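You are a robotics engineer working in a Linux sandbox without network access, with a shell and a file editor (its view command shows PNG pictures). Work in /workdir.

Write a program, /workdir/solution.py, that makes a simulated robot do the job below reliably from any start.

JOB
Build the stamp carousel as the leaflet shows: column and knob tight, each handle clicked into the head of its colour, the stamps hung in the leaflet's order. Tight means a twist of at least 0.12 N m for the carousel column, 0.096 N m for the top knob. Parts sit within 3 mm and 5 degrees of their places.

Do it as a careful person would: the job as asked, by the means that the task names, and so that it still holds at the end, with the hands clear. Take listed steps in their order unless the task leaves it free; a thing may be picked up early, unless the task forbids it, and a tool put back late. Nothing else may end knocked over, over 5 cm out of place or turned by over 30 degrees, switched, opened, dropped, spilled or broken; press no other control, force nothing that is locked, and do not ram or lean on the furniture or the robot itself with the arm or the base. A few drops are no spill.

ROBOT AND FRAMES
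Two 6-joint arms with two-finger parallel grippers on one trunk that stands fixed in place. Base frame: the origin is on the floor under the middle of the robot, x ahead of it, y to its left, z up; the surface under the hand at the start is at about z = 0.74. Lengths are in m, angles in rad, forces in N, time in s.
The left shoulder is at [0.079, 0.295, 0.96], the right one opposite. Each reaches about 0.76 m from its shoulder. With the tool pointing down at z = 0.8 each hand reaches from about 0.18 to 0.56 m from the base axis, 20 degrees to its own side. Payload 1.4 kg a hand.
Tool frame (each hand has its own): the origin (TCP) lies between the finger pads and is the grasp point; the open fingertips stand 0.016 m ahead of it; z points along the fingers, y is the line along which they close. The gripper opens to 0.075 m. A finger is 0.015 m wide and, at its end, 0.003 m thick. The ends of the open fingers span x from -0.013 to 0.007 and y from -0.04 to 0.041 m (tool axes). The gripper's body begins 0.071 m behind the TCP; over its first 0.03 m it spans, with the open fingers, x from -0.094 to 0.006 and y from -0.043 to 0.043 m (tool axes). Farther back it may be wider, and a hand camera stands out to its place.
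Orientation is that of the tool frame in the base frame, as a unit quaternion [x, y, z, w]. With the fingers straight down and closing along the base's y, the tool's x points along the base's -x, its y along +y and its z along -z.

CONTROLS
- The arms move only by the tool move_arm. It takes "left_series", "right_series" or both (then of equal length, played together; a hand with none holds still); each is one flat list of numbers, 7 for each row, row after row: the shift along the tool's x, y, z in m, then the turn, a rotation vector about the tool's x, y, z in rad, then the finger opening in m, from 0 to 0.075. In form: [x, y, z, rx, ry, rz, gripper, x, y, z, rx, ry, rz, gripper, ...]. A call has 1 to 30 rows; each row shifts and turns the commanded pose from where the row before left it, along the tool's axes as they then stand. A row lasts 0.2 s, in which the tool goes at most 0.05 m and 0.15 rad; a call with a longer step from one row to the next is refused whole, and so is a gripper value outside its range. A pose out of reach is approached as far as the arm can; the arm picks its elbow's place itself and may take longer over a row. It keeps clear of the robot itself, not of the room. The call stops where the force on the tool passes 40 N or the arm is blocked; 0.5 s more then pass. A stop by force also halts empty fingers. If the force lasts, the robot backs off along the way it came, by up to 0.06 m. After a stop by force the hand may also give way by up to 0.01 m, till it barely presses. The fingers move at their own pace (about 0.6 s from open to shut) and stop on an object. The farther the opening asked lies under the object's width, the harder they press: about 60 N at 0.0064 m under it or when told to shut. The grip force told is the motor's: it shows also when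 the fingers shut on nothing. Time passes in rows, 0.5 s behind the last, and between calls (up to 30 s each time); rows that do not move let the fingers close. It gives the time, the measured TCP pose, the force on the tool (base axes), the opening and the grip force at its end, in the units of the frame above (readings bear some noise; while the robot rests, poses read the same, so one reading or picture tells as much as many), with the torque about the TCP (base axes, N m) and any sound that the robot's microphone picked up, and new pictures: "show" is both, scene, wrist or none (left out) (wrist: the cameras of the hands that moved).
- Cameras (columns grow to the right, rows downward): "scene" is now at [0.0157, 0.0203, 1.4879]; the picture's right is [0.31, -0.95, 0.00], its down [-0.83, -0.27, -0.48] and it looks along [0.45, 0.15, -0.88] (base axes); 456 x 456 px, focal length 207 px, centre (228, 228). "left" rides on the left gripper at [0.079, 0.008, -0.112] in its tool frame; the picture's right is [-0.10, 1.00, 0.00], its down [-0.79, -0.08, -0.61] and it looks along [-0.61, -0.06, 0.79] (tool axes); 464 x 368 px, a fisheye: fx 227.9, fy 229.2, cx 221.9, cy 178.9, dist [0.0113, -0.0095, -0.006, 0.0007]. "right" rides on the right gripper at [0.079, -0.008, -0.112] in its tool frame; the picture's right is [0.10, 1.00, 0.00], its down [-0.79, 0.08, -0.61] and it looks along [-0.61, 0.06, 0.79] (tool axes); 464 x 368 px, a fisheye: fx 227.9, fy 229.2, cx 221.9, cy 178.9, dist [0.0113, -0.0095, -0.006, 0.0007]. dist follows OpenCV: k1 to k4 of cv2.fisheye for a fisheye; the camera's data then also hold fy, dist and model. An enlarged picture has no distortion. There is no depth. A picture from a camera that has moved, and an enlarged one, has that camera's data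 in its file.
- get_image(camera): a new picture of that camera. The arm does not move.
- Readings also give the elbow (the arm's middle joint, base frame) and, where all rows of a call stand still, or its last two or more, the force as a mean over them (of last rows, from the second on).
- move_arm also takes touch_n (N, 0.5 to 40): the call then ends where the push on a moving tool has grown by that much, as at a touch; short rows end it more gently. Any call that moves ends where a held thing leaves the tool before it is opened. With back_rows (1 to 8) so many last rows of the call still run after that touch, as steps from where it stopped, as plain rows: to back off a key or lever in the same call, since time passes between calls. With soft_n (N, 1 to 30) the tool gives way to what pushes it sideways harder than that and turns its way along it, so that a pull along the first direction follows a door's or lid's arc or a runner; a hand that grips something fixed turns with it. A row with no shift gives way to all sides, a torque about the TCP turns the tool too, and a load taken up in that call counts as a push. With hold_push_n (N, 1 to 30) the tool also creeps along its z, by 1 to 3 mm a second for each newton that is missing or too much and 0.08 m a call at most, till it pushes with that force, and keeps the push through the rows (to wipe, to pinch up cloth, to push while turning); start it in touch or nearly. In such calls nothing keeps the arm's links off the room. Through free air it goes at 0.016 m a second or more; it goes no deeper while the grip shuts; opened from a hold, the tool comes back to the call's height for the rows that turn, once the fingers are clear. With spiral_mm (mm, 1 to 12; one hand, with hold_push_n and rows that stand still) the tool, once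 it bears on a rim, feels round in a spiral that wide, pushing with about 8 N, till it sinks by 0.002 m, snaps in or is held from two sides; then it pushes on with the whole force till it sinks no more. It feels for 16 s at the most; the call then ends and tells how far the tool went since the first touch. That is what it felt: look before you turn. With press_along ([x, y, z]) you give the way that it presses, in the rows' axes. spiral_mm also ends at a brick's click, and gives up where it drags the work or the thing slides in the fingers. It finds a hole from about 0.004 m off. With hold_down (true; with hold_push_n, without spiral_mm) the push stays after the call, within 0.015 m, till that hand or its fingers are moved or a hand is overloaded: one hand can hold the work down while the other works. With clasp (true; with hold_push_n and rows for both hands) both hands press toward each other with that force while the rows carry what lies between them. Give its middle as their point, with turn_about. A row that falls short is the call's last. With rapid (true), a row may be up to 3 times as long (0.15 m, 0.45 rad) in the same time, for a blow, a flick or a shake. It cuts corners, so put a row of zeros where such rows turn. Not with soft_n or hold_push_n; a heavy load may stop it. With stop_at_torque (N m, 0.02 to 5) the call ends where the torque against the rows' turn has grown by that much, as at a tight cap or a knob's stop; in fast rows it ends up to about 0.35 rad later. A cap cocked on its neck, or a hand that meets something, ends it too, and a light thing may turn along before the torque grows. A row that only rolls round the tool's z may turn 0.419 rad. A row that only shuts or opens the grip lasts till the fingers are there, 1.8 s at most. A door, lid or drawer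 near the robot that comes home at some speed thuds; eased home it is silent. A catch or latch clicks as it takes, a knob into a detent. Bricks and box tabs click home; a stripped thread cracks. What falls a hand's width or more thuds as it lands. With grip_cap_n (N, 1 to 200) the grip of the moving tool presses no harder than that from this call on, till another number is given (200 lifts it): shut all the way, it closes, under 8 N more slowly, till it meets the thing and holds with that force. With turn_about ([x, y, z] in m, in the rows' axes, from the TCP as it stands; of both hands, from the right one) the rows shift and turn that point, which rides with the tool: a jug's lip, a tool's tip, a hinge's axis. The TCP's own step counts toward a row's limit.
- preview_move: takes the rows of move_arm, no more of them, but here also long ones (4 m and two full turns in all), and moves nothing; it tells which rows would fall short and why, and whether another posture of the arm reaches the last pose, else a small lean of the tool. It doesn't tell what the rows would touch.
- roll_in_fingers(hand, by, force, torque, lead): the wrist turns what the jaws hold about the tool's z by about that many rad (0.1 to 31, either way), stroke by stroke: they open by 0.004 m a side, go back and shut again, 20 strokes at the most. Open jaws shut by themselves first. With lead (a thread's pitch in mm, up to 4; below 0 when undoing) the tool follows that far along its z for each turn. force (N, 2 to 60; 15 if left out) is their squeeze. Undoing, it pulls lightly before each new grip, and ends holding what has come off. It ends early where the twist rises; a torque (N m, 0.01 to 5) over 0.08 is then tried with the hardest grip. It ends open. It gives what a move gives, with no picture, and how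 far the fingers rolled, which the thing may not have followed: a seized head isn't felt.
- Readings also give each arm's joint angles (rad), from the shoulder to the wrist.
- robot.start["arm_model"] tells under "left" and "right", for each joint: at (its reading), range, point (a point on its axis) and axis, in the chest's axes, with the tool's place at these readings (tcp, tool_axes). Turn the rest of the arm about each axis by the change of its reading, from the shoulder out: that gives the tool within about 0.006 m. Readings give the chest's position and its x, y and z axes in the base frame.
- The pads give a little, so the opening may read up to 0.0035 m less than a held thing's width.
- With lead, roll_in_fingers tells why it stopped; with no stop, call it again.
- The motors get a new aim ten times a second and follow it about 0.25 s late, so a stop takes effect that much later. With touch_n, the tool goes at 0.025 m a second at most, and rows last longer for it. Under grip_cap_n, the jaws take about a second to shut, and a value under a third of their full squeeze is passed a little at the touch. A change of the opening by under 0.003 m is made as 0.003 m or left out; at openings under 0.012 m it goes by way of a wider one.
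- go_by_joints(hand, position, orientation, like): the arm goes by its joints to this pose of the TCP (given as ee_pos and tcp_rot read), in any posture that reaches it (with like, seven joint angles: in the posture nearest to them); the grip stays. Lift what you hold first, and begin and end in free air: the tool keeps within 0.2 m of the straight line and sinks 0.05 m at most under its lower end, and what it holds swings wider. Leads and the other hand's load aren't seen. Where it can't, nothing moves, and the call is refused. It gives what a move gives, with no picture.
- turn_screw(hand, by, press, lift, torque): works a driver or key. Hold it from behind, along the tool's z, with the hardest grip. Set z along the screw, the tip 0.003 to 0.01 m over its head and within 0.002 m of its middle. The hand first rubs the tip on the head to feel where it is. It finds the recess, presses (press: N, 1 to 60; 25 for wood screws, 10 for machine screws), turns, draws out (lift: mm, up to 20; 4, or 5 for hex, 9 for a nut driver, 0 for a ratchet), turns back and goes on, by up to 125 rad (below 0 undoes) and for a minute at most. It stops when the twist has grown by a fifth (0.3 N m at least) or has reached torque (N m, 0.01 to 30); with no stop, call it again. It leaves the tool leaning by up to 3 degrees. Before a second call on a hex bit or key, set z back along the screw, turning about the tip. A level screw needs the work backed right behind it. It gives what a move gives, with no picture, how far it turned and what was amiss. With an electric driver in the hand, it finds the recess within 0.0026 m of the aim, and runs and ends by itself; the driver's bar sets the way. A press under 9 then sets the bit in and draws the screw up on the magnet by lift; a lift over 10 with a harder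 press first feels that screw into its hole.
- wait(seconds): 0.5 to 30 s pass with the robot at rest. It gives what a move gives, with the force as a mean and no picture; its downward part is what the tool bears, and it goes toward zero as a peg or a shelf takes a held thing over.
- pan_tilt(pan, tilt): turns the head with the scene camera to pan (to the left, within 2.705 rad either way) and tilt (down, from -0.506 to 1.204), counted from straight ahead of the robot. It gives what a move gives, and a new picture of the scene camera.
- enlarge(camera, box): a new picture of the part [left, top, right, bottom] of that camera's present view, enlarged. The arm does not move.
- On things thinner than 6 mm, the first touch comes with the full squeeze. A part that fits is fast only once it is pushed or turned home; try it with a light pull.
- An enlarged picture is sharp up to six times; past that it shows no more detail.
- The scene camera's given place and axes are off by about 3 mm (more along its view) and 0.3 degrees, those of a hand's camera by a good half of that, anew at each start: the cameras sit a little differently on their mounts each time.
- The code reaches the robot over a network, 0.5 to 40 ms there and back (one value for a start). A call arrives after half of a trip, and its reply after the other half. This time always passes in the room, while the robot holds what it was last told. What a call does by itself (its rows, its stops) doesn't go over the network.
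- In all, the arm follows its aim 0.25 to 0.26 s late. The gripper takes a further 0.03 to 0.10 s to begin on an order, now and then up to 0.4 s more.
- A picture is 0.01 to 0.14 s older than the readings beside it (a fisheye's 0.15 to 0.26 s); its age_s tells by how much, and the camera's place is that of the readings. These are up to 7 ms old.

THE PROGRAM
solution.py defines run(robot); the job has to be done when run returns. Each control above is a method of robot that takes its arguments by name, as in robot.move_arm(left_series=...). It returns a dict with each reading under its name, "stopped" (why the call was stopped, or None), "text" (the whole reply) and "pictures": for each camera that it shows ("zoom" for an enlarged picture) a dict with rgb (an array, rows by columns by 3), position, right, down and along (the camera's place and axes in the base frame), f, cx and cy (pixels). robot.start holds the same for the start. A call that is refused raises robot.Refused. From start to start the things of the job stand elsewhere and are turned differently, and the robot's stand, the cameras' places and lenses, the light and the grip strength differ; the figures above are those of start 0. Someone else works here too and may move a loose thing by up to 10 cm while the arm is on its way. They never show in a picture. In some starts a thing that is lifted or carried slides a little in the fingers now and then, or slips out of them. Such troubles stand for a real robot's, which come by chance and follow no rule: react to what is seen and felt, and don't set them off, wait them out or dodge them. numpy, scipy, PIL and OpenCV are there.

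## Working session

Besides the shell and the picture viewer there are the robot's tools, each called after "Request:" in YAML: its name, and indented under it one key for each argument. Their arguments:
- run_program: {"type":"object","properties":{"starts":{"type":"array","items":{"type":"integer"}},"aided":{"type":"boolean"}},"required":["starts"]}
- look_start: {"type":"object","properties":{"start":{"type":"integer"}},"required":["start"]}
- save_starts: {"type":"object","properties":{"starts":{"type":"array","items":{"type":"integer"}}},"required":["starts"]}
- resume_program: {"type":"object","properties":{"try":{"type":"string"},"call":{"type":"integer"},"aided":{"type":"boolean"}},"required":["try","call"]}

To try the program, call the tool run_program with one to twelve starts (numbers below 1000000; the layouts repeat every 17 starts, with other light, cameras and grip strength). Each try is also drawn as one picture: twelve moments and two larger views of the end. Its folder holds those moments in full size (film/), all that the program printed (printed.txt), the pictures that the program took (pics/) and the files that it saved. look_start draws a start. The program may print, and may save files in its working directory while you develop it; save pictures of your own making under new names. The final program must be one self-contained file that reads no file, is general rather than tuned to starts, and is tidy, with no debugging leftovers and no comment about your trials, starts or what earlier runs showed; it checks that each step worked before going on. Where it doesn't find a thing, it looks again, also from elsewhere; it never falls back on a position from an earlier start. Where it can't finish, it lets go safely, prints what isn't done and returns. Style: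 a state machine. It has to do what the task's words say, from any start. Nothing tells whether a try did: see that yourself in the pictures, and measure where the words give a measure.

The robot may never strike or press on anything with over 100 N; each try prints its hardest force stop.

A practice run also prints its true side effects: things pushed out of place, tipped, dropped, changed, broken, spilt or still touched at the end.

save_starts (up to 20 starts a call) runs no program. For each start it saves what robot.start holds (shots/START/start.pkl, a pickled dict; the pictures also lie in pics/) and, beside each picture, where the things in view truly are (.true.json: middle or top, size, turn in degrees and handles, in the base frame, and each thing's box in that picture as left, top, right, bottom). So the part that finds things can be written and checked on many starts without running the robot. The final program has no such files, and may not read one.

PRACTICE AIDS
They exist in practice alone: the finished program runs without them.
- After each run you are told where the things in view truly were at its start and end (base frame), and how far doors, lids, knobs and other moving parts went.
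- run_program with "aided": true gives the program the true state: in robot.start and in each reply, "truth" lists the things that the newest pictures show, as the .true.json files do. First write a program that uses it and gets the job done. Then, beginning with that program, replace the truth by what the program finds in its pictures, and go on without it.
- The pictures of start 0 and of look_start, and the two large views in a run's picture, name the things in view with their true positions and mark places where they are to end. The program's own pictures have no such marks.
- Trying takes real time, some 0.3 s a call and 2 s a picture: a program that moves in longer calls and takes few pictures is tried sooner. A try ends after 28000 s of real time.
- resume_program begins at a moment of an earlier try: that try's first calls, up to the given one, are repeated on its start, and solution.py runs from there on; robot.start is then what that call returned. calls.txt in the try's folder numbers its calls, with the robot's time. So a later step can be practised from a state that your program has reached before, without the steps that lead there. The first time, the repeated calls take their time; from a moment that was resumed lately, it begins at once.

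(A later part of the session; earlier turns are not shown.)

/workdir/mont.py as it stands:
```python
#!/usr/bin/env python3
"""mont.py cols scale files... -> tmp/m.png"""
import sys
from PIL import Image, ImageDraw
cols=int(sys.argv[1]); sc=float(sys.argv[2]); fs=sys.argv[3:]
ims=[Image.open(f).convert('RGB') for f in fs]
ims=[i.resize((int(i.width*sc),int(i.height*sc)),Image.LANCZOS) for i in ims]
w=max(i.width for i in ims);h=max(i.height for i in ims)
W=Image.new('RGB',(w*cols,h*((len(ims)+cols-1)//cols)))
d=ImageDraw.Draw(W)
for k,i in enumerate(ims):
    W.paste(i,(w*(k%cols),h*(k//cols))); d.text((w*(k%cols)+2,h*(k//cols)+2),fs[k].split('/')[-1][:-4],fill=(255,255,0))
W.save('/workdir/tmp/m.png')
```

Request:
run_program:
  starts: [38,52,57,58,60,61,65,66,67,68,70,71]

```text
start 38: the program ran to its end; ended at 813 s after 440 calls; force stops 0; side effects: none; picture: runs/058_start38/film.png
truly, at the start (base frame, m): carousel foot middle [0.387, 0.126, 0.757], turned -2.0 degrees; stamp wheel middle [0.299, 0.315, 0.752], turned 163.0 degrees; brass collar middle [0.258, 0.153, 0.745], turned 158.0 degrees; stamp head middle [0.671, -0.225, 0.752], turned 176.0 degrees; stamp head middle [0.35, -0.127, 0.752], turned 40.0 degrees; stamp head middle [0.426, -0.242, 0.752], turned 107.0 degrees; stamp head middle [0.478, 0.027, 0.752], turned -60.0 degrees; stamp head middle [0.212, 0.028, 0.752], turned -135.0 degrees; stamp head middle [0.274, -0.081, 0.752], turned 103.0 degrees; carousel column middle [0.453, 0.272, 0.751], turned -21.0 degrees; top knob middle [0.244, 0.1, 0.754], turned -51.0 degrees; stamp handle middle [0.275, 0.003, 0.752], turned -171.0 degrees; stamp handle middle [0.268, -0.212, 0.752], turned -129.0 degrees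; stamp handle middle [0.332, 0.025, 0.752], turned 174.0 degrees; stamp handle middle [0.397, 0.025, 0.752], turned 149.0 degrees; stamp handle middle [0.493, -0.248, 0.752], turned -80.0 degrees
truly, at the end (base frame, m): carousel foot middle [0.412, 0.215, 0.757], turned -3.0 degrees; stamp wheel middle [0.411, 0.215, 0.869], turned 101.0 degrees; brass collar middle [0.412, 0.215, 0.887], turned -140.0 degrees; stamp head middle [0.671, -0.225, 0.752], turned 176.0 degrees; stamp head middle [0.35, -0.127, 0.752], turned 40.0 degrees; stamp head middle [0.426, -0.242, 0.752], turned 107.0 degrees; stamp head middle [0.478, 0.027, 0.752], turned -60.0 degrees; stamp head middle [0.212, 0.028, 0.752], turned -135.0 degrees; stamp head middle [0.274, -0.081, 0.752], turned 103.0 degrees; carousel column middle [0.412, 0.215, 0.833], turned -126.0 degrees; top knob middle [0.343, -0.051, 0.754], turned 117.0 degrees; stamp handle middle [0.275, 0.003, 0.752], turned -171.0 degrees; stamp handle middle [0.268, -0.212, 0.752], turned -129.0 degrees; stamp handle middle [0.332, 0.025, 0.752], turned 174.0 degrees; stamp handle middle [0.397, 0.025, 0.752], turned 149.0 degrees; stamp handle middle [0.493, -0.248, 0.752], turned -80.0 degrees
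[282] Setback: the knob cannot be put there
[301] Setback: the knob is not where it was
[320] Setback: the knob cannot be put there
[345] Setback: the knob cannot be put there
[370] Setback: the knob cannot be put there
[394] Setback: the knob cannot be put there
[422] Setback: the knob cannot be put there
[440] Not done: knob, red stamp, orange stamp, yellow stamp, green stamp, blue stamp, purple stamp
calls 440 robot 813 s real 1165 s

start 52: the program ran to its end; ended at 600 s after 309 calls; force stops 0; side effects: sc column on the floor; picture: runs/058_start52/film.png
truly, at the start (base frame, m): carousel foot middle [0.51, -0.04, 0.757], turned 93.0 degrees; stamp wheel middle [0.518, 0.316, 0.752], turned 177.0 degrees; brass collar middle [0.428, 0.088, 0.745], turned 137.0 degrees; stamp head middle [0.318, -0.199, 0.752], turned 176.0 degrees; stamp head middle [0.393, -0.025, 0.752], turned -3.0 degrees; stamp head middle [0.417, -0.193, 0.752], turned -134.0 degrees; stamp head middle [0.358, -0.126, 0.752], turned -45.0 degrees; stamp head middle [0.413, -0.122, 0.752], turned 12.0 degrees; stamp head middle [0.428, -0.358, 0.752], turned 51.0 degrees; carousel column middle [0.355, 0.236, 0.751], turned -179.0 degrees; top knob middle [0.452, 0.186, 0.754], turned -18.0 degrees; stamp handle middle [0.357, -0.284, 0.752], turned -165.0 degrees; stamp handle middle [0.599, 0.133, 0.752], turned -155.0 degrees; stamp handle middle [0.515, 0.109, 0.752], turned -27.0 degrees; stamp handle middle [0.725, -0.24, 0.752], turned 107.0 degrees; stamp handle middle [0.547, -0.315, 0.752], turned -177.0 degrees
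truly, at the end (base frame, m): carousel foot middle [0.378, 0.252, 0.757], turned 65.0 degrees; stamp wheel middle [0.518, 0.316, 0.752], turned 177.0 degrees; brass collar middle [0.346, -0.068, 0.745], turned 74.0 degrees; stamp head middle [0.318, -0.199, 0.752], turned 176.0 degrees; stamp head middle [0.393, -0.025, 0.752], turned -3.0 degrees; stamp head middle [0.417, -0.193, 0.752], turned -134.0 degrees; stamp head middle [0.358, -0.126, 0.752], turned -45.0 degrees; stamp head middle [0.413, -0.122, 0.752], turned 12.0 degrees; stamp head middle [0.428, -0.358, 0.752], turned 51.0 degrees; carousel column middle [-0.217, 0.307, 0.011], turned 160.0 degrees; top knob middle [0.347, -0.007, 0.754], turned -47.0 degrees; stamp handle middle [0.357, -0.284, 0.752], turned -165.0 degrees; stamp handle middle [0.599, 0.133, 0.752], turned -155.0 degrees; stamp handle middle [0.528, 0.176, 0.752], turned -16.0 degrees; stamp handle middle [0.725, -0.24, 0.752], turned 107.0 degrees; stamp handle middle [0.547, -0.315, 0.752], turned -177.0 degrees
[136] Setback: the left arm stopped: stopped in row 10 (left hand): the held thing left the tool; the commanded pose is now the measured one
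[189] Setback: the fingers did not close well on the column
[213] Setback: the fingers did not close well on the column
[236] Setback: the fingers did not close well on the column
[256] Setback: the fingers did not close well on the column
[275] Setback: the fingers did not close well on the column
[297] Setback: the fingers did not close well on the column
[309] Not done: column, wheel, collar, knob, red stamp, orange stamp, yellow stamp, green stamp, blue stamp, purple stamp
calls 309 robot 600 s real 902 s

start 57: the program ran to its end; ended at 2048 s after 1114 calls; force stops 0; side effects: none; picture: runs/058_start57/film.png
truly, at the start (base frame, m): carousel foot middle [0.527, 0.201, 0.757], turned -79.0 degrees; stamp wheel middle [0.398, 0.403, 0.752], turned -144.0 degrees; brass collar middle [0.469, 0.018, 0.745], turned 163.0 degrees; stamp head middle [0.318, -0.091, 0.752], turned 168.0 degrees; stamp head middle [0.369, -0.183, 0.752], turned -163.0 degrees; stamp head middle [0.412, 0.251, 0.752], turned 98.0 degrees; stamp head middle [0.614, -0.188, 0.752], turned 108.0 degrees; stamp head middle [0.375, -0.068, 0.752], turned 123.0 degrees; stamp head middle [0.445, 0.076, 0.752], turned 151.0 degrees; carousel column middle [0.323, 0.113, 0.751], turned -176.0 degrees; top knob middle [0.549, 0.367, 0.754], turned 134.0 degrees; stamp handle middle [0.444, -0.157, 0.752], turned -13.0 degrees; stamp handle middle [0.524, -0.187, 0.752], turned 47.0 degrees; stamp handle middle [0.592, 0.025, 0.778], turned -90.0 degrees; stamp handle middle [0.319, -0.005, 0.752], turned 124.0 degrees; stamp handle middle [0.708, -0.103, 0.752], turned -102.0 degrees
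truly, at the end (base frame, m): carousel foot middle [0.394, 0.245, 0.757], turned -81.0 degrees; stamp wheel middle [0.394, 0.244, 0.869], turned -167.0 degrees; brass collar middle [0.394, 0.245, 0.887], turned -173.0 degrees; stamp head middle [0.338, 0.233, 0.819], turned 161.0 degrees; stamp head middle [0.433, 0.202, 0.819], turned 165.0 degrees; top knob middle [0.394, 0.245, 0.907], turned 125.0 degrees; stamp handle middle [0.45, 0.258, 0.853], turned -46.0 degrees; stamp handle middle [0.411, 0.301, 0.853], turned -55.0 degrees; stamp handle middle [0.354, 0.288, 0.853], turned -77.0 degrees; stamp handle middle [0.338, 0.233, 0.853], turned -161.0 degrees; stamp handle middle [0.377, 0.19, 0.853], turned -65.0 degrees; stamp handle middle [0.433, 0.202, 0.853], turned -100.0 degrees; care tray middle [0.46, 0.72, 0.755], turned -90.0 degrees
[1114] The stamp carousel is built.
calls 1114 robot 2048 s real 2781 s

start 58: the program ran to its end; ended at 2004 s after 1088 calls; force stops 0; side effects: none; picture: runs/058_start58/film.png
truly, at the start (base frame, m): carousel foot middle [0.478, 0.188, 0.757], turned -87.0 degrees; stamp wheel middle [0.453, 0.444, 0.752], turned -84.0 degrees; brass collar middle [0.515, 0.08, 0.745], turned 138.0 degrees; stamp head middle [0.381, 0.165, 0.752], turned 2.0 degrees; stamp head middle [0.405, -0.105, 0.752], turned -45.0 degrees; stamp head middle [0.607, 0.151, 0.752], turned 61.0 degrees; stamp head middle [0.435, -0.18, 0.752], turned -169.0 degrees; stamp head middle [0.389, 0.068, 0.752], turned 139.0 degrees; carousel column middle [0.343, 0.352, 0.751], turned -20.0 degrees; top knob middle [0.327, 0.401, 0.754], turned -102.0 degrees; stamp handle middle [0.433, -0.026, 0.752],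 turned -56.0 degrees; stamp handle middle [0.344, -0.042, 0.752], turned -151.0 degrees; stamp handle middle [0.583, 0.067, 0.752], turned 170.0 degrees; stamp handle middle [0.545, 0.297, 0.752], turned 132.0 degrees; stamp handle middle [0.37, -0.174, 0.752], turned 46.0 degrees; stamp handle middle [0.681, -0.109, 0.752], turned 17.0 degrees
truly, at the end (base frame, m): carousel foot middle [0.427, 0.292, 0.757], turned -93.0 degrees; stamp wheel middle [0.427, 0.292, 0.869], turned -110.0 degrees; brass collar middle [0.427, 0.292, 0.887], turned 167.0 degrees; stamp head middle [0.37, 0.282, 0.819], turned -62.0 degrees; stamp head middle [0.407, 0.237, 0.819], turned 12.0 degrees; stamp head middle [0.465, 0.247, 0.819], turned 156.0 degrees; top knob middle [0.427, 0.292, 0.907], turned 137.0 degrees; stamp handle middle [0.484, 0.302, 0.853], turned -127.0 degrees; stamp handle middle [0.447, 0.348, 0.853], turned 6.0 degrees; stamp handle middle [0.39, 0.337, 0.853], turned 142.0 degrees; stamp handle middle [0.37, 0.282, 0.853], turned -122.0 degrees; stamp handle middle [0.407, 0.237, 0.853], turned -167.0 degrees; stamp handle middle [0.465, 0.247, 0.853], turned -34.0 degrees; care tray middle [0.46, 0.72, 0.755], turned -90.0 degrees
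[679] Setback: the hand is held off the yellow handle
[1088] The stamp carousel is built.
calls 1088 robot 2004 s real 2678 s

start 60: the program ran to its end; ended at 1918 s after 1047 calls; force stops 0; side effects: none; picture: runs/058_start60/film.png
truly, at the start (base frame, m): carousel foot middle [0.48, 0.16, 0.757], turned -90.0 degrees; stamp wheel middle [0.43, 0.455, 0.752], turned -109.0 degrees; brass collar middle [0.623, 0.199, 0.745], turned -78.0 degrees; stamp head middle [0.429, -0.11, 0.752], turned -50.0 degrees; stamp head middle [0.654, -0.18, 0.752], turned -69.0 degrees; stamp head middle [0.351, 0.101, 0.752], turned 79.0 degrees; stamp head middle [0.575, 0.064, 0.752], turned 114.0 degrees; stamp head middle [0.423, -0.005, 0.752], turned 177.0 degrees; stamp head middle [0.588, -0.194, 0.752], turned 22.0 degrees; carousel column middle [0.464, 0.046, 0.751], turned -99.0 degrees; top knob middle [0.514, 0.281, 0.754], turned 45.0 degrees; stamp handle middle [0.392, 0.271, 0.752], turned 133.0 degrees; stamp handle middle [0.338, -0.078, 0.752], turned -108.0 degrees; stamp handle middle [0.6, 0.136, 0.752], turned -148.0 degrees; stamp handle middle [0.352, 0.012, 0.752], turned -106.0 degrees; stamp handle middle [0.703, -0.092, 0.752], turned -11.0 degrees
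truly, at the end (base frame, m): carousel foot middle [0.413, 0.267, 0.757], turned -96.0 degrees; stamp wheel middle [0.413, 0.267, 0.869], turned -136.0 degrees; brass collar middle [0.413, 0.267, 0.887], turned -93.0 degrees; stamp head middle [0.357, 0.283, 0.819], turned 147.0 degrees; stamp head middle [0.371, 0.226, 0.819], turned -118.0 degrees; stamp head middle [0.428, 0.211, 0.819], turned 87.0 degrees; carousel column middle [0.413, 0.267, 0.833], turned -128.0 degrees; top knob middle [0.413, 0.267, 0.907], turned -50.0 degrees; stamp handle middle [0.471, 0.251, 0.853], turned -178.0 degrees; stamp handle middle [0.456, 0.307, 0.853], turned -50.0 degrees; stamp handle middle [0.4, 0.324, 0.853], turned 24.0 degrees; stamp handle middle [0.357, 0.283, 0.853], turned -158.0 degrees; stamp handle middle [0.371, 0.226, 0.853], turned -87.0 degrees; stamp handle middle [0.428, 0.211, 0.853], turned -86.0 degrees; care tray middle [0.46, 0.72, 0.755], turned -90.0 degrees
[1047] The stamp carousel is built.
calls 1047 robot 1918 s real 2583 s

start 61: the program ran to its end; ended at 1621 s after 828 calls; force stops 0; side effects: none; picture: runs/058_start61/film.png
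truly, at the start (base frame, m): carousel foot middle [0.461, 0.191, 0.757], turned 31.0 degrees; stamp wheel middle [0.455, 0.457, 0.752], turned -107.0 degrees; brass collar middle [0.283, 0.335, 0.745], turned -109.0 degrees; stamp head middle [0.336, -0.186, 0.752], turned -170.0 degrees; stamp head middle [0.409, -0.164, 0.752], turned -114.0 degrees; stamp head middle [0.515, 0.081, 0.752], turned -104.0 degrees; stamp head middle [0.381, -0.106, 0.752], turned 29.0 degrees; stamp head middle [0.412, -0.002, 0.752], turned 80.0 degrees; stamp head middle [0.408, 0.055, 0.752], turned 89.0 degrees; carousel column middle [0.467, 0.313, 0.751], turned -41.0 degrees; top knob middle [0.333, 0.299, 0.754], turned -168.0 degrees; stamp handle middle [0.256, 0.162, 0.748], turned -142.0 degrees; stamp handle middle [0.636, -0.215, 0.752], turned -164.0 degrees; stamp handle middle [0.695, -0.094, 0.752], turned -89.0 degrees; stamp handle middle [0.335, 0.16, 0.752], turned 126.0 degrees; stamp handle middle [0.339, -0.009, 0.752], turned -103.0 degrees
truly, at the end (base frame, m): carousel foot middle [0.436, 0.286, 0.757], turned 31.0 degrees; stamp wheel middle [0.436, 0.286, 0.87], turned -132.0 degrees; brass collar middle [0.436, 0.286, 0.887], turned -71.0 degrees; stamp head middle [0.515, 0.081, 0.752], turned -104.0 degrees; stamp head middle [0.381, -0.106, 0.752], turned 29.0 degrees; stamp head middle [0.412, -0.002, 0.752], turned 80.0 degrees; stamp head middle [0.408, 0.055, 0.752], turned 89.0 degrees; carousel column middle [0.436, 0.286, 0.833], turned -50.0 degrees; top knob middle [0.436, 0.286, 0.907], turned -25.0 degrees; stamp handle middle [0.493, 0.274, 0.851], turned 150.0 degrees; stamp handle middle [0.474, 0.33, 0.851], turned -141.0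 degrees; stamp handle middle [0.801, -0.143, 0.752], turned 114.0 degrees; stamp handle middle [0.335, 0.16, 0.752], turned 126.0 degrees; stamp handle middle [0.339, -0.009, 0.752], turned -103.0 degrees; stamp handle middle [0.322, -0.102, 0.752], turned 133.0 degrees; care tray middle [0.41, 0.72, 0.755], turned -90.0 degrees
[51] Setback: the knob is not where it was
[762] Setback: the fingers did not close well on the yellow handle
[774] Setback: no way to take the yellow handle
[783] Setback: no way to take the yellow handle
[792] Setback: no way to take the yellow handle
[801] Setback: no way to take the yellow handle
[810] Setback: no way to take the yellow handle
[819] Setback: no way to take the yellow handle
[828] Not done: yellow stamp, green stamp, blue stamp, purple stamp
calls 828 robot 1621 s real 2401 s

start 65: the program ran to its end; ended at 2076 s after 1097 calls; force stops 0; side effects: none; picture: runs/058_start65/film.png
truly, at the start (base frame, m): carousel foot middle [0.527, 0.073, 0.757], turned 14.0 degrees; stamp wheel middle [0.439, 0.349, 0.752], turned 172.0 degrees; brass collar middle [0.546, 0.215, 0.745], turned -139.0 degrees; stamp head middle [0.397, 0.026, 0.752], turned 113.0 degrees; stamp head middle [0.389, -0.075, 0.752], turned 126.0 degrees; stamp head middle [0.411, -0.226, 0.752], turned 105.0 degrees; stamp head middle [0.715, -0.217, 0.752], turned -167.0 degrees; stamp head middle [0.31, -0.091, 0.752], turned -16.0 degrees; stamp head middle [0.415, -0.163, 0.752], turned -5.0 degrees; carousel column middle [0.398, 0.174, 0.751], turned 174.0 degrees; top knob middle [0.292, 0.089, 0.754], turned 142.0 degrees; stamp handle middle [0.337, 0.021, 0.752], turned 152.0 degrees; stamp handle middle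 [0.254, -0.178, 0.747], turned -148.0 degrees; stamp handle middle [0.475, -0.312, 0.752], turned -136.0 degrees; stamp handle middle [0.361, -0.171, 0.752], turned -89.0 degrees; stamp handle middle [0.63, -0.27, 0.752], turned 3.0 degrees
truly, at the end (base frame, m): carousel foot middle [0.408, 0.2, 0.757], turned -3.0 degrees; stamp wheel middle [0.408, 0.2, 0.869], turned 147.0 degrees; brass collar middle [0.409, 0.2, 0.887], turned -103.0 degrees; stamp head middle [0.359, 0.231, 0.819], turned -62.0 degrees; stamp head middle [0.358, 0.173, 0.819], turned 74.0 degrees; stamp head middle [0.406, 0.142, 0.819], turned -20.0 degrees; top knob middle [0.408, 0.2, 0.907], turned -103.0 degrees; stamp handle middle [0.456, 0.167, 0.853], turned -114.0 degrees; stamp handle middle [0.459, 0.225, 0.853], turned -48.0 degrees; stamp handle middle [0.411, 0.258, 0.853], turned 119.0 degrees; stamp handle middle [0.359, 0.231, 0.853], turned -112.0 degrees; stamp handle middle [0.358, 0.173, 0.853], turned 167.0 degrees; stamp handle middle [0.406, 0.142, 0.853], turned 135.0 degrees; care tray middle [0.41, 0.62, 0.755], turned -90.0 degrees; handle block middle [0.5, -0.16, 0.748], turned -90.0 degrees
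[1097] The stamp carousel is built.
calls 1097 robot 2076 s real 2871 s

start 66: the program ran to its end; ended at 1982 s after 1095 calls; force stops 0; side effects: none; picture: runs/058_start66/film.png
truly, at the start (base frame, m): carousel foot middle [0.442, 0.214, 0.757], turned 156.0 degrees; stamp wheel middle [0.524, 0.427, 0.752], turned -101.0 degrees; brass collar middle [0.548, 0.174, 0.745], turned 94.0 degrees; stamp head middle [0.454, -0.19, 0.752], turned -175.0 degrees; stamp head middle [0.512, 0.093, 0.752], turned 135.0 degrees; stamp head middle [0.398, -0.167, 0.752], turned 105.0 degrees; stamp head middle [0.634, 0.091, 0.752], turned -92.0 degrees; stamp head middle [0.435, -0.009, 0.752], turned -90.0 degrees; stamp head middle [0.438, -0.067, 0.752], turned -129.0 degrees; carousel column middle [0.579, 0.281, 0.751], turned 54.0 degrees; top knob middle [0.336, 0.174, 0.754], turned -95.0 degrees; stamp handle middle [0.388, 0.047, 0.752], turned -160.0 degrees; stamp handle middle [0.664, -0.189, 0.752], turned 83.0 degrees; stamp handle middle [0.596, 0.161, 0.752], turned -83.0 degrees; stamp handle middle [0.353, -0.04, 0.752], turned -147.0 degrees; stamp handle middle [0.576, 0.08, 0.752], turned -63.0 degrees
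truly, at the end (base frame, m): carousel foot middle [0.417, 0.324, 0.757], turned 151.0 degrees; stamp wheel middle [0.416, 0.324, 0.869], turned -110.0 degrees; brass collar middle [0.417, 0.324, 0.887], turned 107.0 degrees; stamp head middle [0.361, 0.314, 0.819], turned -19.0 degrees; stamp head middle [0.396, 0.27, 0.819], turned 0.0 degrees; stamp head middle [0.454, 0.279, 0.819], turned -112.0 degrees; top knob middle [0.417, 0.324, 0.907], turned 33.0 degrees; stamp handle middle [0.473, 0.334, 0.853], turned 117.0 degrees; stamp handle middle [0.437, 0.379, 0.853], turned -135.0 degrees; stamp handle middle [0.377, 0.369, 0.853], turned -140.0 degrees; stamp handle middle [0.361, 0.314, 0.853], turned -107.0 degrees; stamp handle middle [0.396, 0.27, 0.853], turned -155.0 degrees; stamp handle middle [0.454, 0.279, 0.853], turned 143.0 degrees; care tray middle [0.46, 0.72, 0.755], turned -90.0 degrees
[114] Setback: the left arm stopped: stopped in row 7 (left hand): the held thing left the tool; the commanded pose is now the measured one
[1095] The stamp carousel is built.
calls 1095 robot 1982 s real 2652 s

start 67: the program ran to its end; ended at 2345 s after 1251 calls; force stops 0; side effects: none; picture: runs/058_start67/film.png
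truly, at the start (base frame, m): carousel foot middle [0.437, 0.137, 0.757], turned -11.0 degrees; stamp wheel middle [0.497, 0.394, 0.752], turned 179.0 degrees; brass collar middle [0.356, 0.39, 0.745], turned 92.0 degrees; stamp head middle [0.27, 0.16, 0.752], turned 95.0 degrees; stamp head middle [0.594, -0.245, 0.752], turned 174.0 degrees; stamp head middle [0.364, -0.189, 0.752], turned 2.0 degrees; stamp head middle [0.567, 0.012, 0.752], turned -74.0 degrees; stamp head middle [0.287, 0.024, 0.752], turned -105.0 degrees; stamp head middle [0.395, -0.134, 0.752], turned 153.0 degrees; carousel column middle [0.327, 0.146, 0.751], turned -165.0 degrees; top knob middle [0.384, 0.311, 0.754], turned -94.0 degrees; stamp handle middle [0.54, 0.119, 0.752], turned -94.0 degrees; stamp handle middle [0.67, -0.17, 0.752], turned 93.0 degrees; stamp handle middle [0.501, -0.235, 0.752], turned 156.0 degrees; stamp handle middle [0.4, -0.058, 0.752], turned -99.0 degrees; stamp handle middle [0.309, -0.037, 0.752], turned -155.0 degrees
truly, at the end (base frame, m): carousel foot middle [0.424, 0.254, 0.757], turned -11.0 degrees; stamp wheel middle [0.424, 0.254, 0.869], turned 165.0 degrees; brass collar middle [0.424, 0.254, 0.887], turned 145.0 degrees; stamp head middle [0.368, 0.27, 0.819], turned -18.0 degrees; stamp head middle [0.383, 0.212, 0.819], turned -130.0 degrees; stamp head middle [0.438, 0.199, 0.819], turned 154.0 degrees; top knob middle [0.424, 0.254, 0.907], turned -60.0 degrees; stamp handle middle [0.481, 0.239, 0.853], turned 7.0 degrees; stamp handle middle [0.466, 0.296, 0.853], turned -123.0 degrees; stamp handle middle [0.408, 0.311, 0.853], turned -168.0 degrees; stamp handle middle [0.368, 0.27, 0.853], turned -108.0 degrees; stamp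 handle middle [0.383, 0.212, 0.853], turned 44.0 degrees; stamp handle middle [0.438, 0.199, 0.853], turned 105.0 degrees; care tray middle [0.41, 0.67, 0.755], turned -90.0 degrees
[798] Setback: the yellow handle does not go onto the yellow head
[1251] The stamp carousel is built.
calls 1251 robot 2345 s real 3093 s

start 68: the program ran to its end; ended at 1964 s after 1037 calls; force stops 0; side effects: none; picture: runs/058_start68/film.png
truly, at the start (base frame, m): carousel foot middle [0.418, 0.264, 0.757], turned -169.0 degrees; stamp wheel middle [0.442, 0.45, 0.752], turned -17.0 degrees; brass collar middle [0.395, 0.112, 0.745], turned -8.0 degrees; stamp head middle [0.341, 0.029, 0.752], turned -74.0 degrees; stamp head middle [0.315, 0.183, 0.752], turned 6.0 degrees; stamp head middle [0.288, 0.089, 0.752], turned 155.0 degrees; stamp head middle [0.631, -0.178, 0.752], turned -127.0 degrees; stamp head middle [0.644, -0.008, 0.752], turned -115.0 degrees; stamp head middle [0.336, -0.175, 0.752], turned 66.0 degrees; carousel column middle [0.5, 0.063, 0.751], turned 134.0 degrees; top knob middle [0.551, 0.052, 0.754], turned 13.0 degrees; stamp handle middle [0.468, 0.13, 0.752], turned 138.0 degrees; stamp handle middle [0.3, -0.073, 0.752], turned 83.0 degrees; stamp handle middle [0.544, 0.262, 0.752], turned -136.0 degrees; stamp handle middle [0.374, -0.074, 0.752], turned 45.0 degrees; stamp handle middle [0.542, 0.159, 0.752], turned -82.0 degrees
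truly, at the end (base frame, m): carousel foot middle [0.353, 0.332, 0.757], turned -171.0 degrees; stamp wheel middle [0.353, 0.331, 0.869], turned -28.0 degrees; brass collar middle [0.353, 0.331, 0.887], turned 34.0 degrees; stamp head middle [0.304, 0.3, 0.819], turned -27.0 degrees; stamp head middle [0.355, 0.273, 0.819], turned -101.0 degrees; stamp head middle [0.404, 0.305, 0.819], turned 128.0 degrees; top knob middle [0.353, 0.332, 0.907], turned 103.0 degrees; stamp handle middle [0.402, 0.362, 0.853], turned 133.0 degrees; stamp handle middle [0.352, 0.391, 0.853], turned -9.0 degrees; stamp handle middle [0.301, 0.359, 0.853], turned 69.0 degrees; stamp handle middle [0.304, 0.3, 0.853], turned -104.0 degrees; stamp handle middle [0.355, 0.273, 0.853], turned -85.0 degrees; stamp handle middle [0.404, 0.305, 0.853], turned -47.0 degrees; care tray middle [0.41, 0.72, 0.755], turned -90.0 degrees
[1037] The stamp carousel is built.
calls 1037 robot 1963 s real 2739 s

start 70: the program ran to its end; ended at 2445 s after 1358 calls; force stops 0; side effects: none; picture: runs/058_start70/film.png
truly, at the start (base frame, m): carousel foot middle [0.458, 0.078, 0.757], turned -3.0 degrees; stamp wheel middle [0.541, 0.35, 0.752], turned 18.0 degrees; brass collar middle [0.531, 0.2, 0.745], turned -131.0 degrees; stamp head middle [0.332, 0.068, 0.752], turned -180.0 degrees; stamp head middle [0.369, -0.306, 0.752], turned 154.0 degrees; stamp head middle [0.425, -0.206, 0.752], turned 147.0 degrees; stamp head middle [0.441, -0.298, 0.752], turned 47.0 degrees; stamp head middle [0.402, -0.15, 0.752], turned 63.0 degrees; stamp head middle [0.525, -0.02, 0.752], turned -129.0 degrees; carousel column middle [0.629, 0.118, 0.751], turned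 -155.0 degrees; top knob middle [0.578, 0.147, 0.754], turned -72.0 degrees; stamp handle middle [0.535, -0.306, 0.752], turned -5.0 degrees; stamp handle middle [0.438, -0.091, 0.752], turned -45.0 degrees; stamp handle middle [0.616, -0.018, 0.752], turned 52.0 degrees; stamp handle middle [0.334, 0.232, 0.752], turned 64.0 degrees; stamp handle middle [0.41, -0.03, 0.752], turned 174.0 degrees
truly, at the end (base frame, m): carousel foot middle [0.387, 0.32, 0.757], turned -4.0 degrees; stamp wheel middle [0.387, 0.32, 0.869], turned 7.0 degrees; brass collar middle [0.387, 0.32, 0.887], turned -133.0 degrees; stamp head middle [0.328, 0.313, 0.819], turned 151.0 degrees; stamp head middle [0.363, 0.266, 0.819], turned -156.0 degrees; stamp head middle [0.421, 0.274, 0.819], turned -111.0 degrees; top knob middle [0.387, 0.32, 0.907], turned -10.0 degrees; stamp handle middle [0.447, 0.327, 0.853], turned -28.0 degrees; stamp handle middle [0.41, 0.374, 0.853], turned -102.0 degrees; stamp handle middle [0.352, 0.368, 0.853], turned -31.0 degrees; stamp handle middle [0.328, 0.313, 0.853], turned -117.0 degrees; stamp handle middle [0.363, 0.266, 0.853], turned -94.0 degrees; stamp handle middle [0.421, 0.274, 0.853], turned -153.0 degrees; care tray middle [0.46, 0.62, 0.755], turned -90.0 degrees
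[146] Setback: the right arm stopped: stopped in row 5 (right hand): the held thing left the tool; the commanded pose is now the measured one
[1151] Setback: the hand is held off the blue handle
[1196] Setback: the left arm stopped: stopped in row 8 (left hand): the held thing left the tool; the commanded pose is now the measured one
[1358] The stamp carousel is built.
calls 1358 robot 2445 s real 3239 s

start 71: the program ran to its end; ended at 2189 s after 1171 calls; force stops 0; side effects: none; picture: runs/058_start71/film.png
truly, at the start (base frame, m): carousel foot middle [0.56, 0.157, 0.757], turned 130.0 degrees; stamp wheel middle [0.5, 0.452, 0.752], turned -113.0 degrees; brass collar middle [0.524, 0.293, 0.745], turned 112.0 degrees; stamp head middle [0.353, 0.045, 0.752], turned 151.0 degrees; stamp head middle [0.453, -0.115, 0.752], turned 91.0 degrees; stamp head middle [0.414, -0.044, 0.752], turned 169.0 degrees; stamp head middle [0.693, -0.081, 0.752], turned 49.0 degrees; stamp head middle [0.335, -0.048, 0.752], turned 5.0 degrees; stamp head middle [0.339, -0.209, 0.752], turned 106.0 degrees; carousel column middle [0.355, 0.197, 0.751], turned -180.0 degrees; top knob middle [0.408, 0.108, 0.754], turned 54.0 degrees; stamp handle middle [0.51, -0.184, 0.752], turned -123.0 degrees; stamp handle middle [0.438, -0.221, 0.752], turned -118.0 degrees; stamp handle middle [0.413, 0.05, 0.752], turned -73.0 degrees; stamp handle middle [0.705, -0.152, 0.752], turned 134.0 degrees; stamp handle middle [0.385, -0.125, 0.752], turned -97.0 degrees
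truly, at the end (base frame, m): carousel foot middle [0.416, 0.274, 0.757], turned 117.0 degrees; stamp wheel middle [0.416, 0.273, 0.869], turned -140.0 degrees; brass collar middle [0.416, 0.273, 0.887], turned 98.0 degrees; stamp head middle [0.36, 0.293, 0.819], turned 57.0 degrees; stamp head middle [0.37, 0.237, 0.819], turned 95.0 degrees; stamp head middle [0.427, 0.218, 0.819], turned 179.0 degrees; carousel column middle [0.416, 0.274, 0.833], turned 168.0 degrees; top knob middle [0.416, 0.274, 0.907], turned 173.0 degrees; stamp handle middle [0.472, 0.253, 0.853], turned -42.0 degrees; stamp handle middle [0.461, 0.31, 0.853], turned -85.0 degrees; stamp handle middle [0.406, 0.332, 0.853], turned -119.0 degrees; stamp handle middle [0.36, 0.293, 0.853], turned -173.0 degrees; stamp handle middle [0.37, 0.237, 0.853], turned -4.0 degrees; stamp handle middle [0.427, 0.218, 0.853], turned 145.0 degrees; care tray middle [0.46, 0.72, 0.755], turned -90.0 degrees
[1171] The stamp carousel is built.
calls 1171 robot 2188 s real 2959 s
```

```bash
cd /workdir/runs; sed -n '/== \[2[0-9][0-9]\]/,$p' 058_start38/log.txt | grep -v locate | head -70; echo; grep -n "foot\|site" 058_start38/log.txt | head -30
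```

```text
== [202] MOUNT ['wheel']  robot 426 s, real 664 s
  [202] take wheel left grip 1 lean 20 merit -0.45 at [305.1 317.3 740. ]
  [204] sight wheel 0.97 [-0.1  0.1 -0.  -0.8]
  [208] settle(3) [ 0.2 -0.7 -0.7  3.2 -4.8 -1.6]
  [211] settle(2) [-0.1 -0.5  0.2  0.4 -2.3 -0.7]
  [212] took: opening 25.5 (width 28.0)
  [216] hold 0.76 [  1.9  -0.5   6.2   0.2 -16.2   0. ]
  [217] lower 135.0 () -> [  1.3   0.4 136.5] [-7.8 -5.8] from [  0.1   0.3 141.9] [-16.5  -1.6]
  [222] lower 126.0 (1.0,) -> [ -0.7   0.5 126. ] [-0.1 -9.2] from [  0.4  -0.  131.1] [  4.1 -26.6]
  [223] lower 94.0 (1,) -> [-0.6  0.9 95.2] [ 7.7 -6.2] from [ -0.8   0.3 126. ] [-0.1 -9.2]
  [224] lower 89.0 () -> [-1.   1.2 95.2] [ 6.5 -8.3] from [-0.8  0.7 95.2] [ 7.7 -6.2]
  [228] sight wheel 0.95 [-0.1  0.1 -0.  40.5]
== [228] LOOK ['collar']  robot 479 s, real 731 s
  [238] sight foot 0.96 [-0.9 -0.4 -0.   1.9]
== [238] MOUNT ['collar']  robot 484 s, real 742 s
  [238] take collar left grip 0 lean 10 merit -0.83 at [263.5 155.1 745.5]
  [240] sight collar 0.95 [-0.5 -0.1 -0.  -0. ]
  [242] settle(1) [  0.2   0.4  -0.   -0.7   4.5 -13.5]
  [244] settle(1) [ 0.5 -0.5 -0.7 -0.3 -1.2  2.3]
  [245] took: opening 22.7 (width 23.8)
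  [249] hold 0.99 [-0.2 -0.3  0.  -0.   1.3  0. ]
  [249] sight column 0.90 [ 0.1 -0.1  0.  -0. ]
  [250] lower 135.0 () -> [  0.4  -0.5 135. ] [-2.4 -2.2] from [ -1.9  -0.5 147.2] [ 3.5 -4.2]
  [260] lower 126.0 (1.0,) -> [ -0.8   0.6 124.3] [ 9.6 -6.5] from [ -1.    0.3 129.6] [15.8 -6.7]
  [261] lower 118.0 (1,) -> [ -0.9   0.4 121.2] [ 2.6 -4.4] from [ -0.9   0.4 124.3] [ 9.6 -6.5]
  [262] lower 113.0 () -> [ -1.3   0.2 121.1] [ 3.7 -5. ] from [ -1.    0.2 121.2] [ 2.6 -4.4]
  [266] sight collar 0.90 [ 0.   0.1 -0.   1.3]
== [266] LOOK ['knob']  robot 540 s, real 816 s
  [276] sight foot 0.92 [ 0.  -0.1 -0.  -0. ]
== [276] MOUNT ['knob']  robot 544 s, real 827 s
  [276] take knob left grip 0 lean 0 merit -0.13 at [248.5 102.4 758. ]
  [278] sight knob 1.00 [-0.1  0.2 -0.   0. ]
  [279] settle(0) [-0.5  0.5 -0.1  3.   5.7 -0.9]
  [280] settle(0) [ 0.1 -0.1 -0.3 -1.4  2.  -0.7]
  [281] took: opening 28.6 (width 29.4)
!! [282] Setback: the knob cannot be put there
== [282] RECOVER ['knob']  robot 560 s, real 842 s
  [282] put knob at [287.1 121.3 758. ]
  [284] hold 0.85 [-0.2 -0.2  0.   0.  -0.  -0. ]
  [289] sight knob 1.00 [ 0.5 -0.  -0.   0. ]
== [289] LOOK ['knob']  robot 574 s, real 861 s
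  [299] sight foot 0.92 [ 0.   0.  -0.   0.2]
== [299] MOUNT ['knob']  robot 579 s, real 872 s
  [299] take knob left grip 0 lean 0 merit -0.13 at [288.2 120.4 758. ]
  [301] sight knob 0.30 [0. 0. 0. 0.]
  [301] took: opening 39.5 (width 29.4)
!! [301] Setback: the knob is not where it was
== [301] RECOVER ['knob']  robot 587 s, real 879 s
== [301] LOOK ['knob']  robot 587 s, real 879 s
  [311] sight foot 0.90 [-0.   0.  -0.  -0.2]
  [311] sought knob: (array([268.5, 215.5, 758. ]), 'tilt 0', 'moved 97.1')
== [311] MOUNT ['knob']  robot 593 s, real 893 s
  [311] take knob left grip 0 lean 0 merit -0.31 at [268.5 215.5 758. ]
  [313] sight knob 1.00 [-0.2  0.4 -0.   0. ]
  [314] settle(0) [-0.1  0.3  0.4  2.4  4.4 -2.1]
  [318] settle(3) [ 0.1  0.5  0.  -1.4 -0.9 -9.3]
  [319] took: opening 28.8 (width 29.4)
!! [320] Setback: the knob cannot be put there
== [320] RECOVER ['knob']  robot 615 s, real 913 s
  [320] put knob at [287.1 311.3 758. ]
  [323] hold 0.85 [ 0.4 -0.2  0.   0.   0.  -0. ]
  [328] sight knob 1.00 [ 0.1  0.  -0.   0. ]
== [328] LOOK ['knob']  robot 636 s, real 941 s
  [338] sight foot 0.92 [ 0.  -0.  -0.   0.1]
  [338] confirm moved knob [ 1.5  0.  -0.  -0. ]
== [338] MOUNT ['knob']  robot 640 s, real 952 s
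  [338] take knob left grip 0 lean 0 merit -0.16 at [288.6 311.4 758. ]
  [340] sight knob 1.00 [-0.2  0.1 -0.   0. ]
  [342] settle(1) [-0.3  0.6  0.2  2.2  1.9 10.6]
  [343] settle(0) [-0.  -0.   0.7  3.1 -3.2  6.1]

30:  [74] take foot left grip 0 lean 10 merit -0.95 at [392.7 128.1 740. ]
32:  [76] sight foot 0.98 [-0.2  0.1 -0.   0. ]
37:  [89] sight foot 0.97 [-0.  -0.1 -0.   0. ]
48:  [114] sight foot 1.00 [ 0.1  0.2  0.  -0. ]
100:  [202] sight foot 1.00 [ 0.4 -0.1  0.  -0. ]
117:  [238] sight foot 0.96 [-0.9 -0.4 -0.   1.9]
135:  [276] sight foot 0.92 [ 0.  -0.1 -0.  -0. ]
151:  [299] sight foot 0.92 [ 0.   0.  -0.   0.2]
160:  [311] sight foot 0.90 [-0.   0.  -0.  -0.2]
177:  [338] sight foot 0.92 [ 0.  -0.  -0.   0.1]
194:  [362] sight foot 0.92 [-0.  0. -0. -0.]
210:  [387] sight foot 0.93 [ 0.  -0.  -0.   0.1]
226:  [413] sight foot 0.92 [ 0.  0. -0.  0.]
242:  [440] sight foot 0.92 [ 0.   0.  -0.   0.1]
```

```bash
cd /workdir/runs; grep -v locate 058_start52/log.txt | sed -n '/== \[1[01][0-9]\]/,/== \[21[0-9]\]/p' | head -70; grep -n "^1[23][0-9] " 058_start52/moves.txt | tail -12
```

```text
== [100] CLEAR_SITE ['column']  robot 204 s, real 397 s
  [100] take knob left grip 0 lean 10 merit -0.10 at [446.8 182.9 758. ]
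  [102] sight knob 0.94 [-0.2 -0.  -0.   0. ]
  [104] settle(1) [-0.3  0.9  0.4 -0.   0.7  5.1]
  [107] settle(2) [-0.9  0.5  0.6 -2.1  6.1  2.5]
  [108] took: opening 28.8 (width 29.4)
  [109] put knob at [343.1  -9.3 758. ]
  [111] hold 0.93 [-0.5  0.4 -0.  -0.  -0.   0. ]
  [116] sight knob 0.94 [ 0.2  0.2 -0.   0. ]
== [116] LOOK ['column']  robot 239 s, real 434 s
== [126] CLEAR_SITE ['column']  robot 246 s, real 447 s
  [126] take column left grip 1 lean -55 merit -0.79 at [355.7 223.6 751.6]
  [128] sight column 0.79 [-1.1  1.  -0.  -2. ]
  [130] settle(1) [ 0.2  0.7  0.3 -3.8  2.4  4.5]
  [132] settle(1) [-0.9 -0.2  0.2 -0.4  3.5 -1.6]
  [133] took: opening 16.6 (width 18.0)
  [134] put column at [333.1  80.7 800. ]
  [135] heard: thud, thud
  [135] STOPPED: stopped in row 10 (left hand): the held thing left the tool; the commanded pose is now the measured one
  [136] heard: thud
!! [136] Setback: the left arm stopped: stopped in row 10 (left hand): the held thing left the tool; the commanded pose is now the measured one
== [136] RECOVER ['column']  robot 272 s, real 473 s
== [139] LOOK ['column']  robot 277 s, real 477 s
  [149] sought column: (array([ 262.4, -227.4,  751.6]), 'tilt 94', None)
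== [149] SLIDE_FOOT ['column']  robot 282 s, real 500 s
  [149] take foot left grip 0 lean 25 merit -1.47 at [505.1 -42.2 740. ]
  [151] sight foot 0.98 [ 0.  0. -0.  0.]
  [153] settle(1) [-0.1 -0.1 -0.1 -3.2 -0.6 -1.8]
  [154] settle(0) [ 0.4 -0.2  0.6 -4.2 -1.3  4.4]
  [155] took: opening 7.0 (width 7.8)
  [171] sight foot 0.99 [ 2.7 -1.3 -0.   0. ]
== [171] LOOK ['column']  robot 345 s, real 567 s
== [181] MOUNT ['column']  robot 350 s, real 581 s
  [181] take column right grip 2 lean -95 merit -0.68 at [ 262.4 -227.4  751.6]
  [183] sight column 0.54 [ 6.4 -5.4  0.   7.5]
  [186] settle(2) [-0.2  0.4 -0.5  0.4  1.8  3.3]
  [188] settle(1) [ 0.7 -0.4  0.1 -3.8 -7.   0.5]
  [189] took: opening 0.0 (width 18.0)
!! [189] Setback: the fingers did not close well on the column
== [189] RECOVER ['column']  robot 380 s, real 615 s
== [191] LOOK ['column']  robot 384 s, real 618 s
  [201] confirm moved column [ -6.    4.8   0.  -20. ]
== [201] MOUNT ['column']  robot 388 s, real 631 s
  [201] take column right grip 2 lean 85 merit -1.04 at [ 262.8 -228.1  751.6]
  [204] sight column 0.50 [ -5.9   3.6   0.  -51.4]
  [209] settle(4) [ 0.   1.4 -0.6 -1.9 -6.6  2.8]
  [212] settle(2) [-0.5  0.6  0.3  3.   0.9 11.6]
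  [213] took: opening 0.0 (width 18.0)
!! [213] Setback: the fingers did not close well on the column
== [213] RECOVER ['column']  robot 425 s, real 669 s
50:127 l 256.2 rows 20 a [0.09, 0.19, 2.52, 0.17, -0.63, -1.11] short [ -3.    3.2   1.3 -12.4   1.8   2.2] pull [  1.1   1.4  -1.4 -11.3   3.2   4.4] 
51:129 l 259.7 rows 5 a [0.04, 0.28, 2.53, 0.02, -0.62, -1.05] short [-6.7 -1.1  2.3 -3.4  3.3  2.9] pull [-1.2 -2.4 -0.3 -3.5  4.6  5.1] 
52:130 l 261.0 rows 1 a [0.04, 0.28, 2.53, 0.02, -0.62, -1.05] short [-2.9  0.2 -0.1  0.2  0.3 -1.4] pull [ 1.  -1.3 -2.5 -0.3  2.2  1.8] 
53:131 l 263.4 rows 6 a [-0.01, 0.36, 2.53, -0.08, -0.6, -0.99] short [ 0.2  1.4  0.6 -6.7  0.6 -4.5] pull [ 3.4 -0.3 -1.7 -6.6  2.5 -0.8] 
54:132 l 264.8 rows 1 a [-0.01, 0.36, 2.53, -0.08, -0.6, -1.0] short [ 0.2  0.  -0.1 -3.1  0.3 -2.5] pull [ 3.4 -1.6 -2.3 -3.3  2.2  0.8] 
55:134 l 268.1 rows 5 a [-0.01, 0.27, 2.51, 0.01, -0.6, -1.0] short [-6.4 -1.   1.2  5.9  1.4  0.7] pull [-1.1 -8.4 -5.7 -3.3 -7.3  3.5] 
56:137 l 273.2 rows 1 a [-0.03, 0.24, 2.24, 0.41, -0.67, -0.69] short [-1.1 -0.  -0.7  0.3 -1.6 -0. ] pull [ 2.4 -1.8 -3.6 -0.1  0.5  2.9] 
57:139 l 277.0 rows 8 a [0.07, 0.16, 2.18, 0.65, -0.69, -0.82] short [-3.5 -4.6  7.  -9.1  5.5  9. ] pull [ 0.6 -5.8  3.6 -8.6  6.6 10.6] 
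```

```bash
cd /workdir/runs; grep -v locate 058_start61/log.txt | sed -n '/== \[7[345][0-9]\]/,/== \[78[0-9]\]/p' | head -50; grep "^7[56][0-9] " 058_start61/moves.txt
```

```text
== [731] HANG ['orange stamp']  robot 1411 s, real 1992 s
  [731] take orange stamp left grip 0 lean 20 merit -0.17 at [472.4 330.  868.9]
  [733] sight orange stamp 0.86 [ 0. -0.  0. -1.]
  [735] settle(1) [-0.4 -0.1  1.1  8.9 -0.8  0.8]
  [737] settle(1) [-0.1 -0.5  0.9  2.8  1.4  6.7]
  [738] took: opening 25.2 (width 26.0)
  [740] settle(1) [-0.6  0.3 -1.5  6.2  4.2  5.4]
== [744] LOOK ['yellow stamp']  robot 1435 s, real 2019 s
  [754] sight foot 0.83 [ 0.  -0.  -0.   0.1]
  [754] wheel tilt 69 stamps [0.5 0.5 0. ] [0.6 0.7 0. ]
  [754] confirm moved block [ 0.   1.7 -0.  -0.5]
== [754] JOIN ['yellow stamp']  robot 1440 s, real 2027 s
  [754] take yellow handle right grip 3 lean 100 merit -2.14 at [684.6 -72.8 753.6]
  [756] sight yellow handle 0.84 [ 0.4 -0.2 -0.  -6.2]
  [760] settle(3) [ 0.5 -0.4 -0.4  7.9  8.1  8.6]
  [761] settle(0) [-0.4  0.2  0.6  1.7  6.  -0.3]
  [762] took: opening 0.0 (width 9.8)
!! [762] Setback: the fingers did not close well on the yellow handle
== [762] RECOVER ['yellow stamp']  robot 1466 s, real 2055 s
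== [764] LOOK ['yellow stamp']  robot 1469 s, real 2058 s
  [774] sight foot 0.84 [-0.   0.  -0.   0.1]
  [774] wheel tilt 69 stamps [0.5 0.6 0. ] [0.6 0.7 0. ]
  [774] confirm moved block [-0.  -1.7 -0.   0.4]
  [774] sought yellow handle: (array([ 806.5, -133.4,  753.6]), 'tilt 83', 'moved 149.9')
== [774] JOIN ['yellow stamp']  robot 1476 s, real 2073 s
!! [774] Setback: no way to take the yellow handle
== [774] RECOVER ['yellow stamp']  robot 1476 s, real 2106 s
== [774] LOOK ['yellow stamp']  robot 1476 s, real 2106 s
  [783] sight foot 0.85 [ 0.  0. -0.  0.]
  [783] wheel tilt 69 stamps [0.5 0.6 0. ] [0.7 0.8 0. ]
  [783] confirm moved block [ 0.   1.7 -0.  -0.3]
== [783] JOIN ['yellow stamp']  robot 1501 s, real 2128 s
755 r 1455.2 rows 23 a [0.34, 1.05, 1.11, 0.41, 0.1, 1.22] short [-3.1  2.9 -8.7  6.1  4.4  4.2] pull [  0.5  -1.7 -11.1   4.6   7.    6.1] 
757 r 1458.3 rows 5 a [0.34, 1.17, 0.96, 0.45, 0.09, 1.2] short [  2.4  -7.5  16.  -15.3  -2.1   5.9] pull [  4.5 -11.   12.4 -13.7   1.8   7.8] 
758 r 1459.6 rows 1 a [0.34, 1.16, 0.96, 0.45, 0.09, 1.21] short [-0.9  2.9 -5.5  4.3  8.7 -0.6] pull [ 1.9 -2.  -8.   3.1 11.   2.2] 
759 r 1460.9 rows 1 a [0.34, 1.17, 0.96, 0.45, 0.1, 1.21] short [ 2.3 -1.1  2.2 -1.1  1.2  0.1] pull [ 4.4 -5.6 -0.6 -1.7  6.3  2.7] 
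760 r 1462.3 rows 1 a [0.34, 1.17, 0.96, 0.45, 0.11, 1.22] short [ 1.1 -0.4  1.5 -1.4 -1.6 -0.9] pull [ 3.4 -4.9 -1.2 -1.9  4.3  1.8] 
761 r 1464.4 rows 5 a [0.34, 1.26, 0.84, 0.48, 0.09, 1.2] short [  0.4  -2.8  11.2 -13.3  -3.1   1.9] pull [  2.8  -7.2   8.2 -12.2   1.    4.4] 
764 r 1469.4 rows 8 a [0.33, 1.06, 1.1, 0.41, 0.1, 1.21] short [ 1.4  0.6 -7.2 11.5 -3.4 -1.8] pull [ 3.7 -4.  -9.6  9.3  0.8  1.2] 
765 r 1475.2 rows 23 a [-0.55, -0.11, 1.75, 1.35, 0.0, 0.0] short [ 0.5  6.5 -3.2  0.9 -0.5 -1.4] pull [ 2.9  4.2 -5.7  0.6  2.7  1.5] 
```

```bash
cd /workdir/runs; ls 058_start61/v | awk -F_ '$1>=750 && $1<=790' | tr '\n' ' '; grep -n "^7[56][0-9] " 058_start61/pics.txt; sed -n '/^75[4-9]\|^76[0-5]/p' 058_start61/calls.txt | cut -c1-200 | head -20; python3 /workdir/mont.py 2 0.9 058_start61/v/0754_0.jpg 058_start61/v/0756_0.jpg 058_start61/v/0774_0.jpg
```

```text
0754_0.jpg 0756_0.jpg 0774_0.jpg 0783_0.jpg 228:750 798_zoom.png
229:751 799_zoom.png
230:752 800_zoom.png
231:753 801_zoom.png
232:754 802_zoom.png
233:756 804_right.png
234:766 814_scene.png
235:767 815_zoom.png
236:768 816_zoom.png
237:769 817_zoom.png
754 1439.8 s enlarge
755 1455.2 s move_arm
756 1455.9 s move_arm
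757 1458.3 s move_arm
758 1459.6 s move_arm
759 1460.9 s move_arm
760 1462.3 s move_arm
761 1464.4 s move_arm
762 1465.5 s move_arm
763 1466.7 s move_arm
764 1469.4 s move_arm
765 1475.2 s move_arm
```

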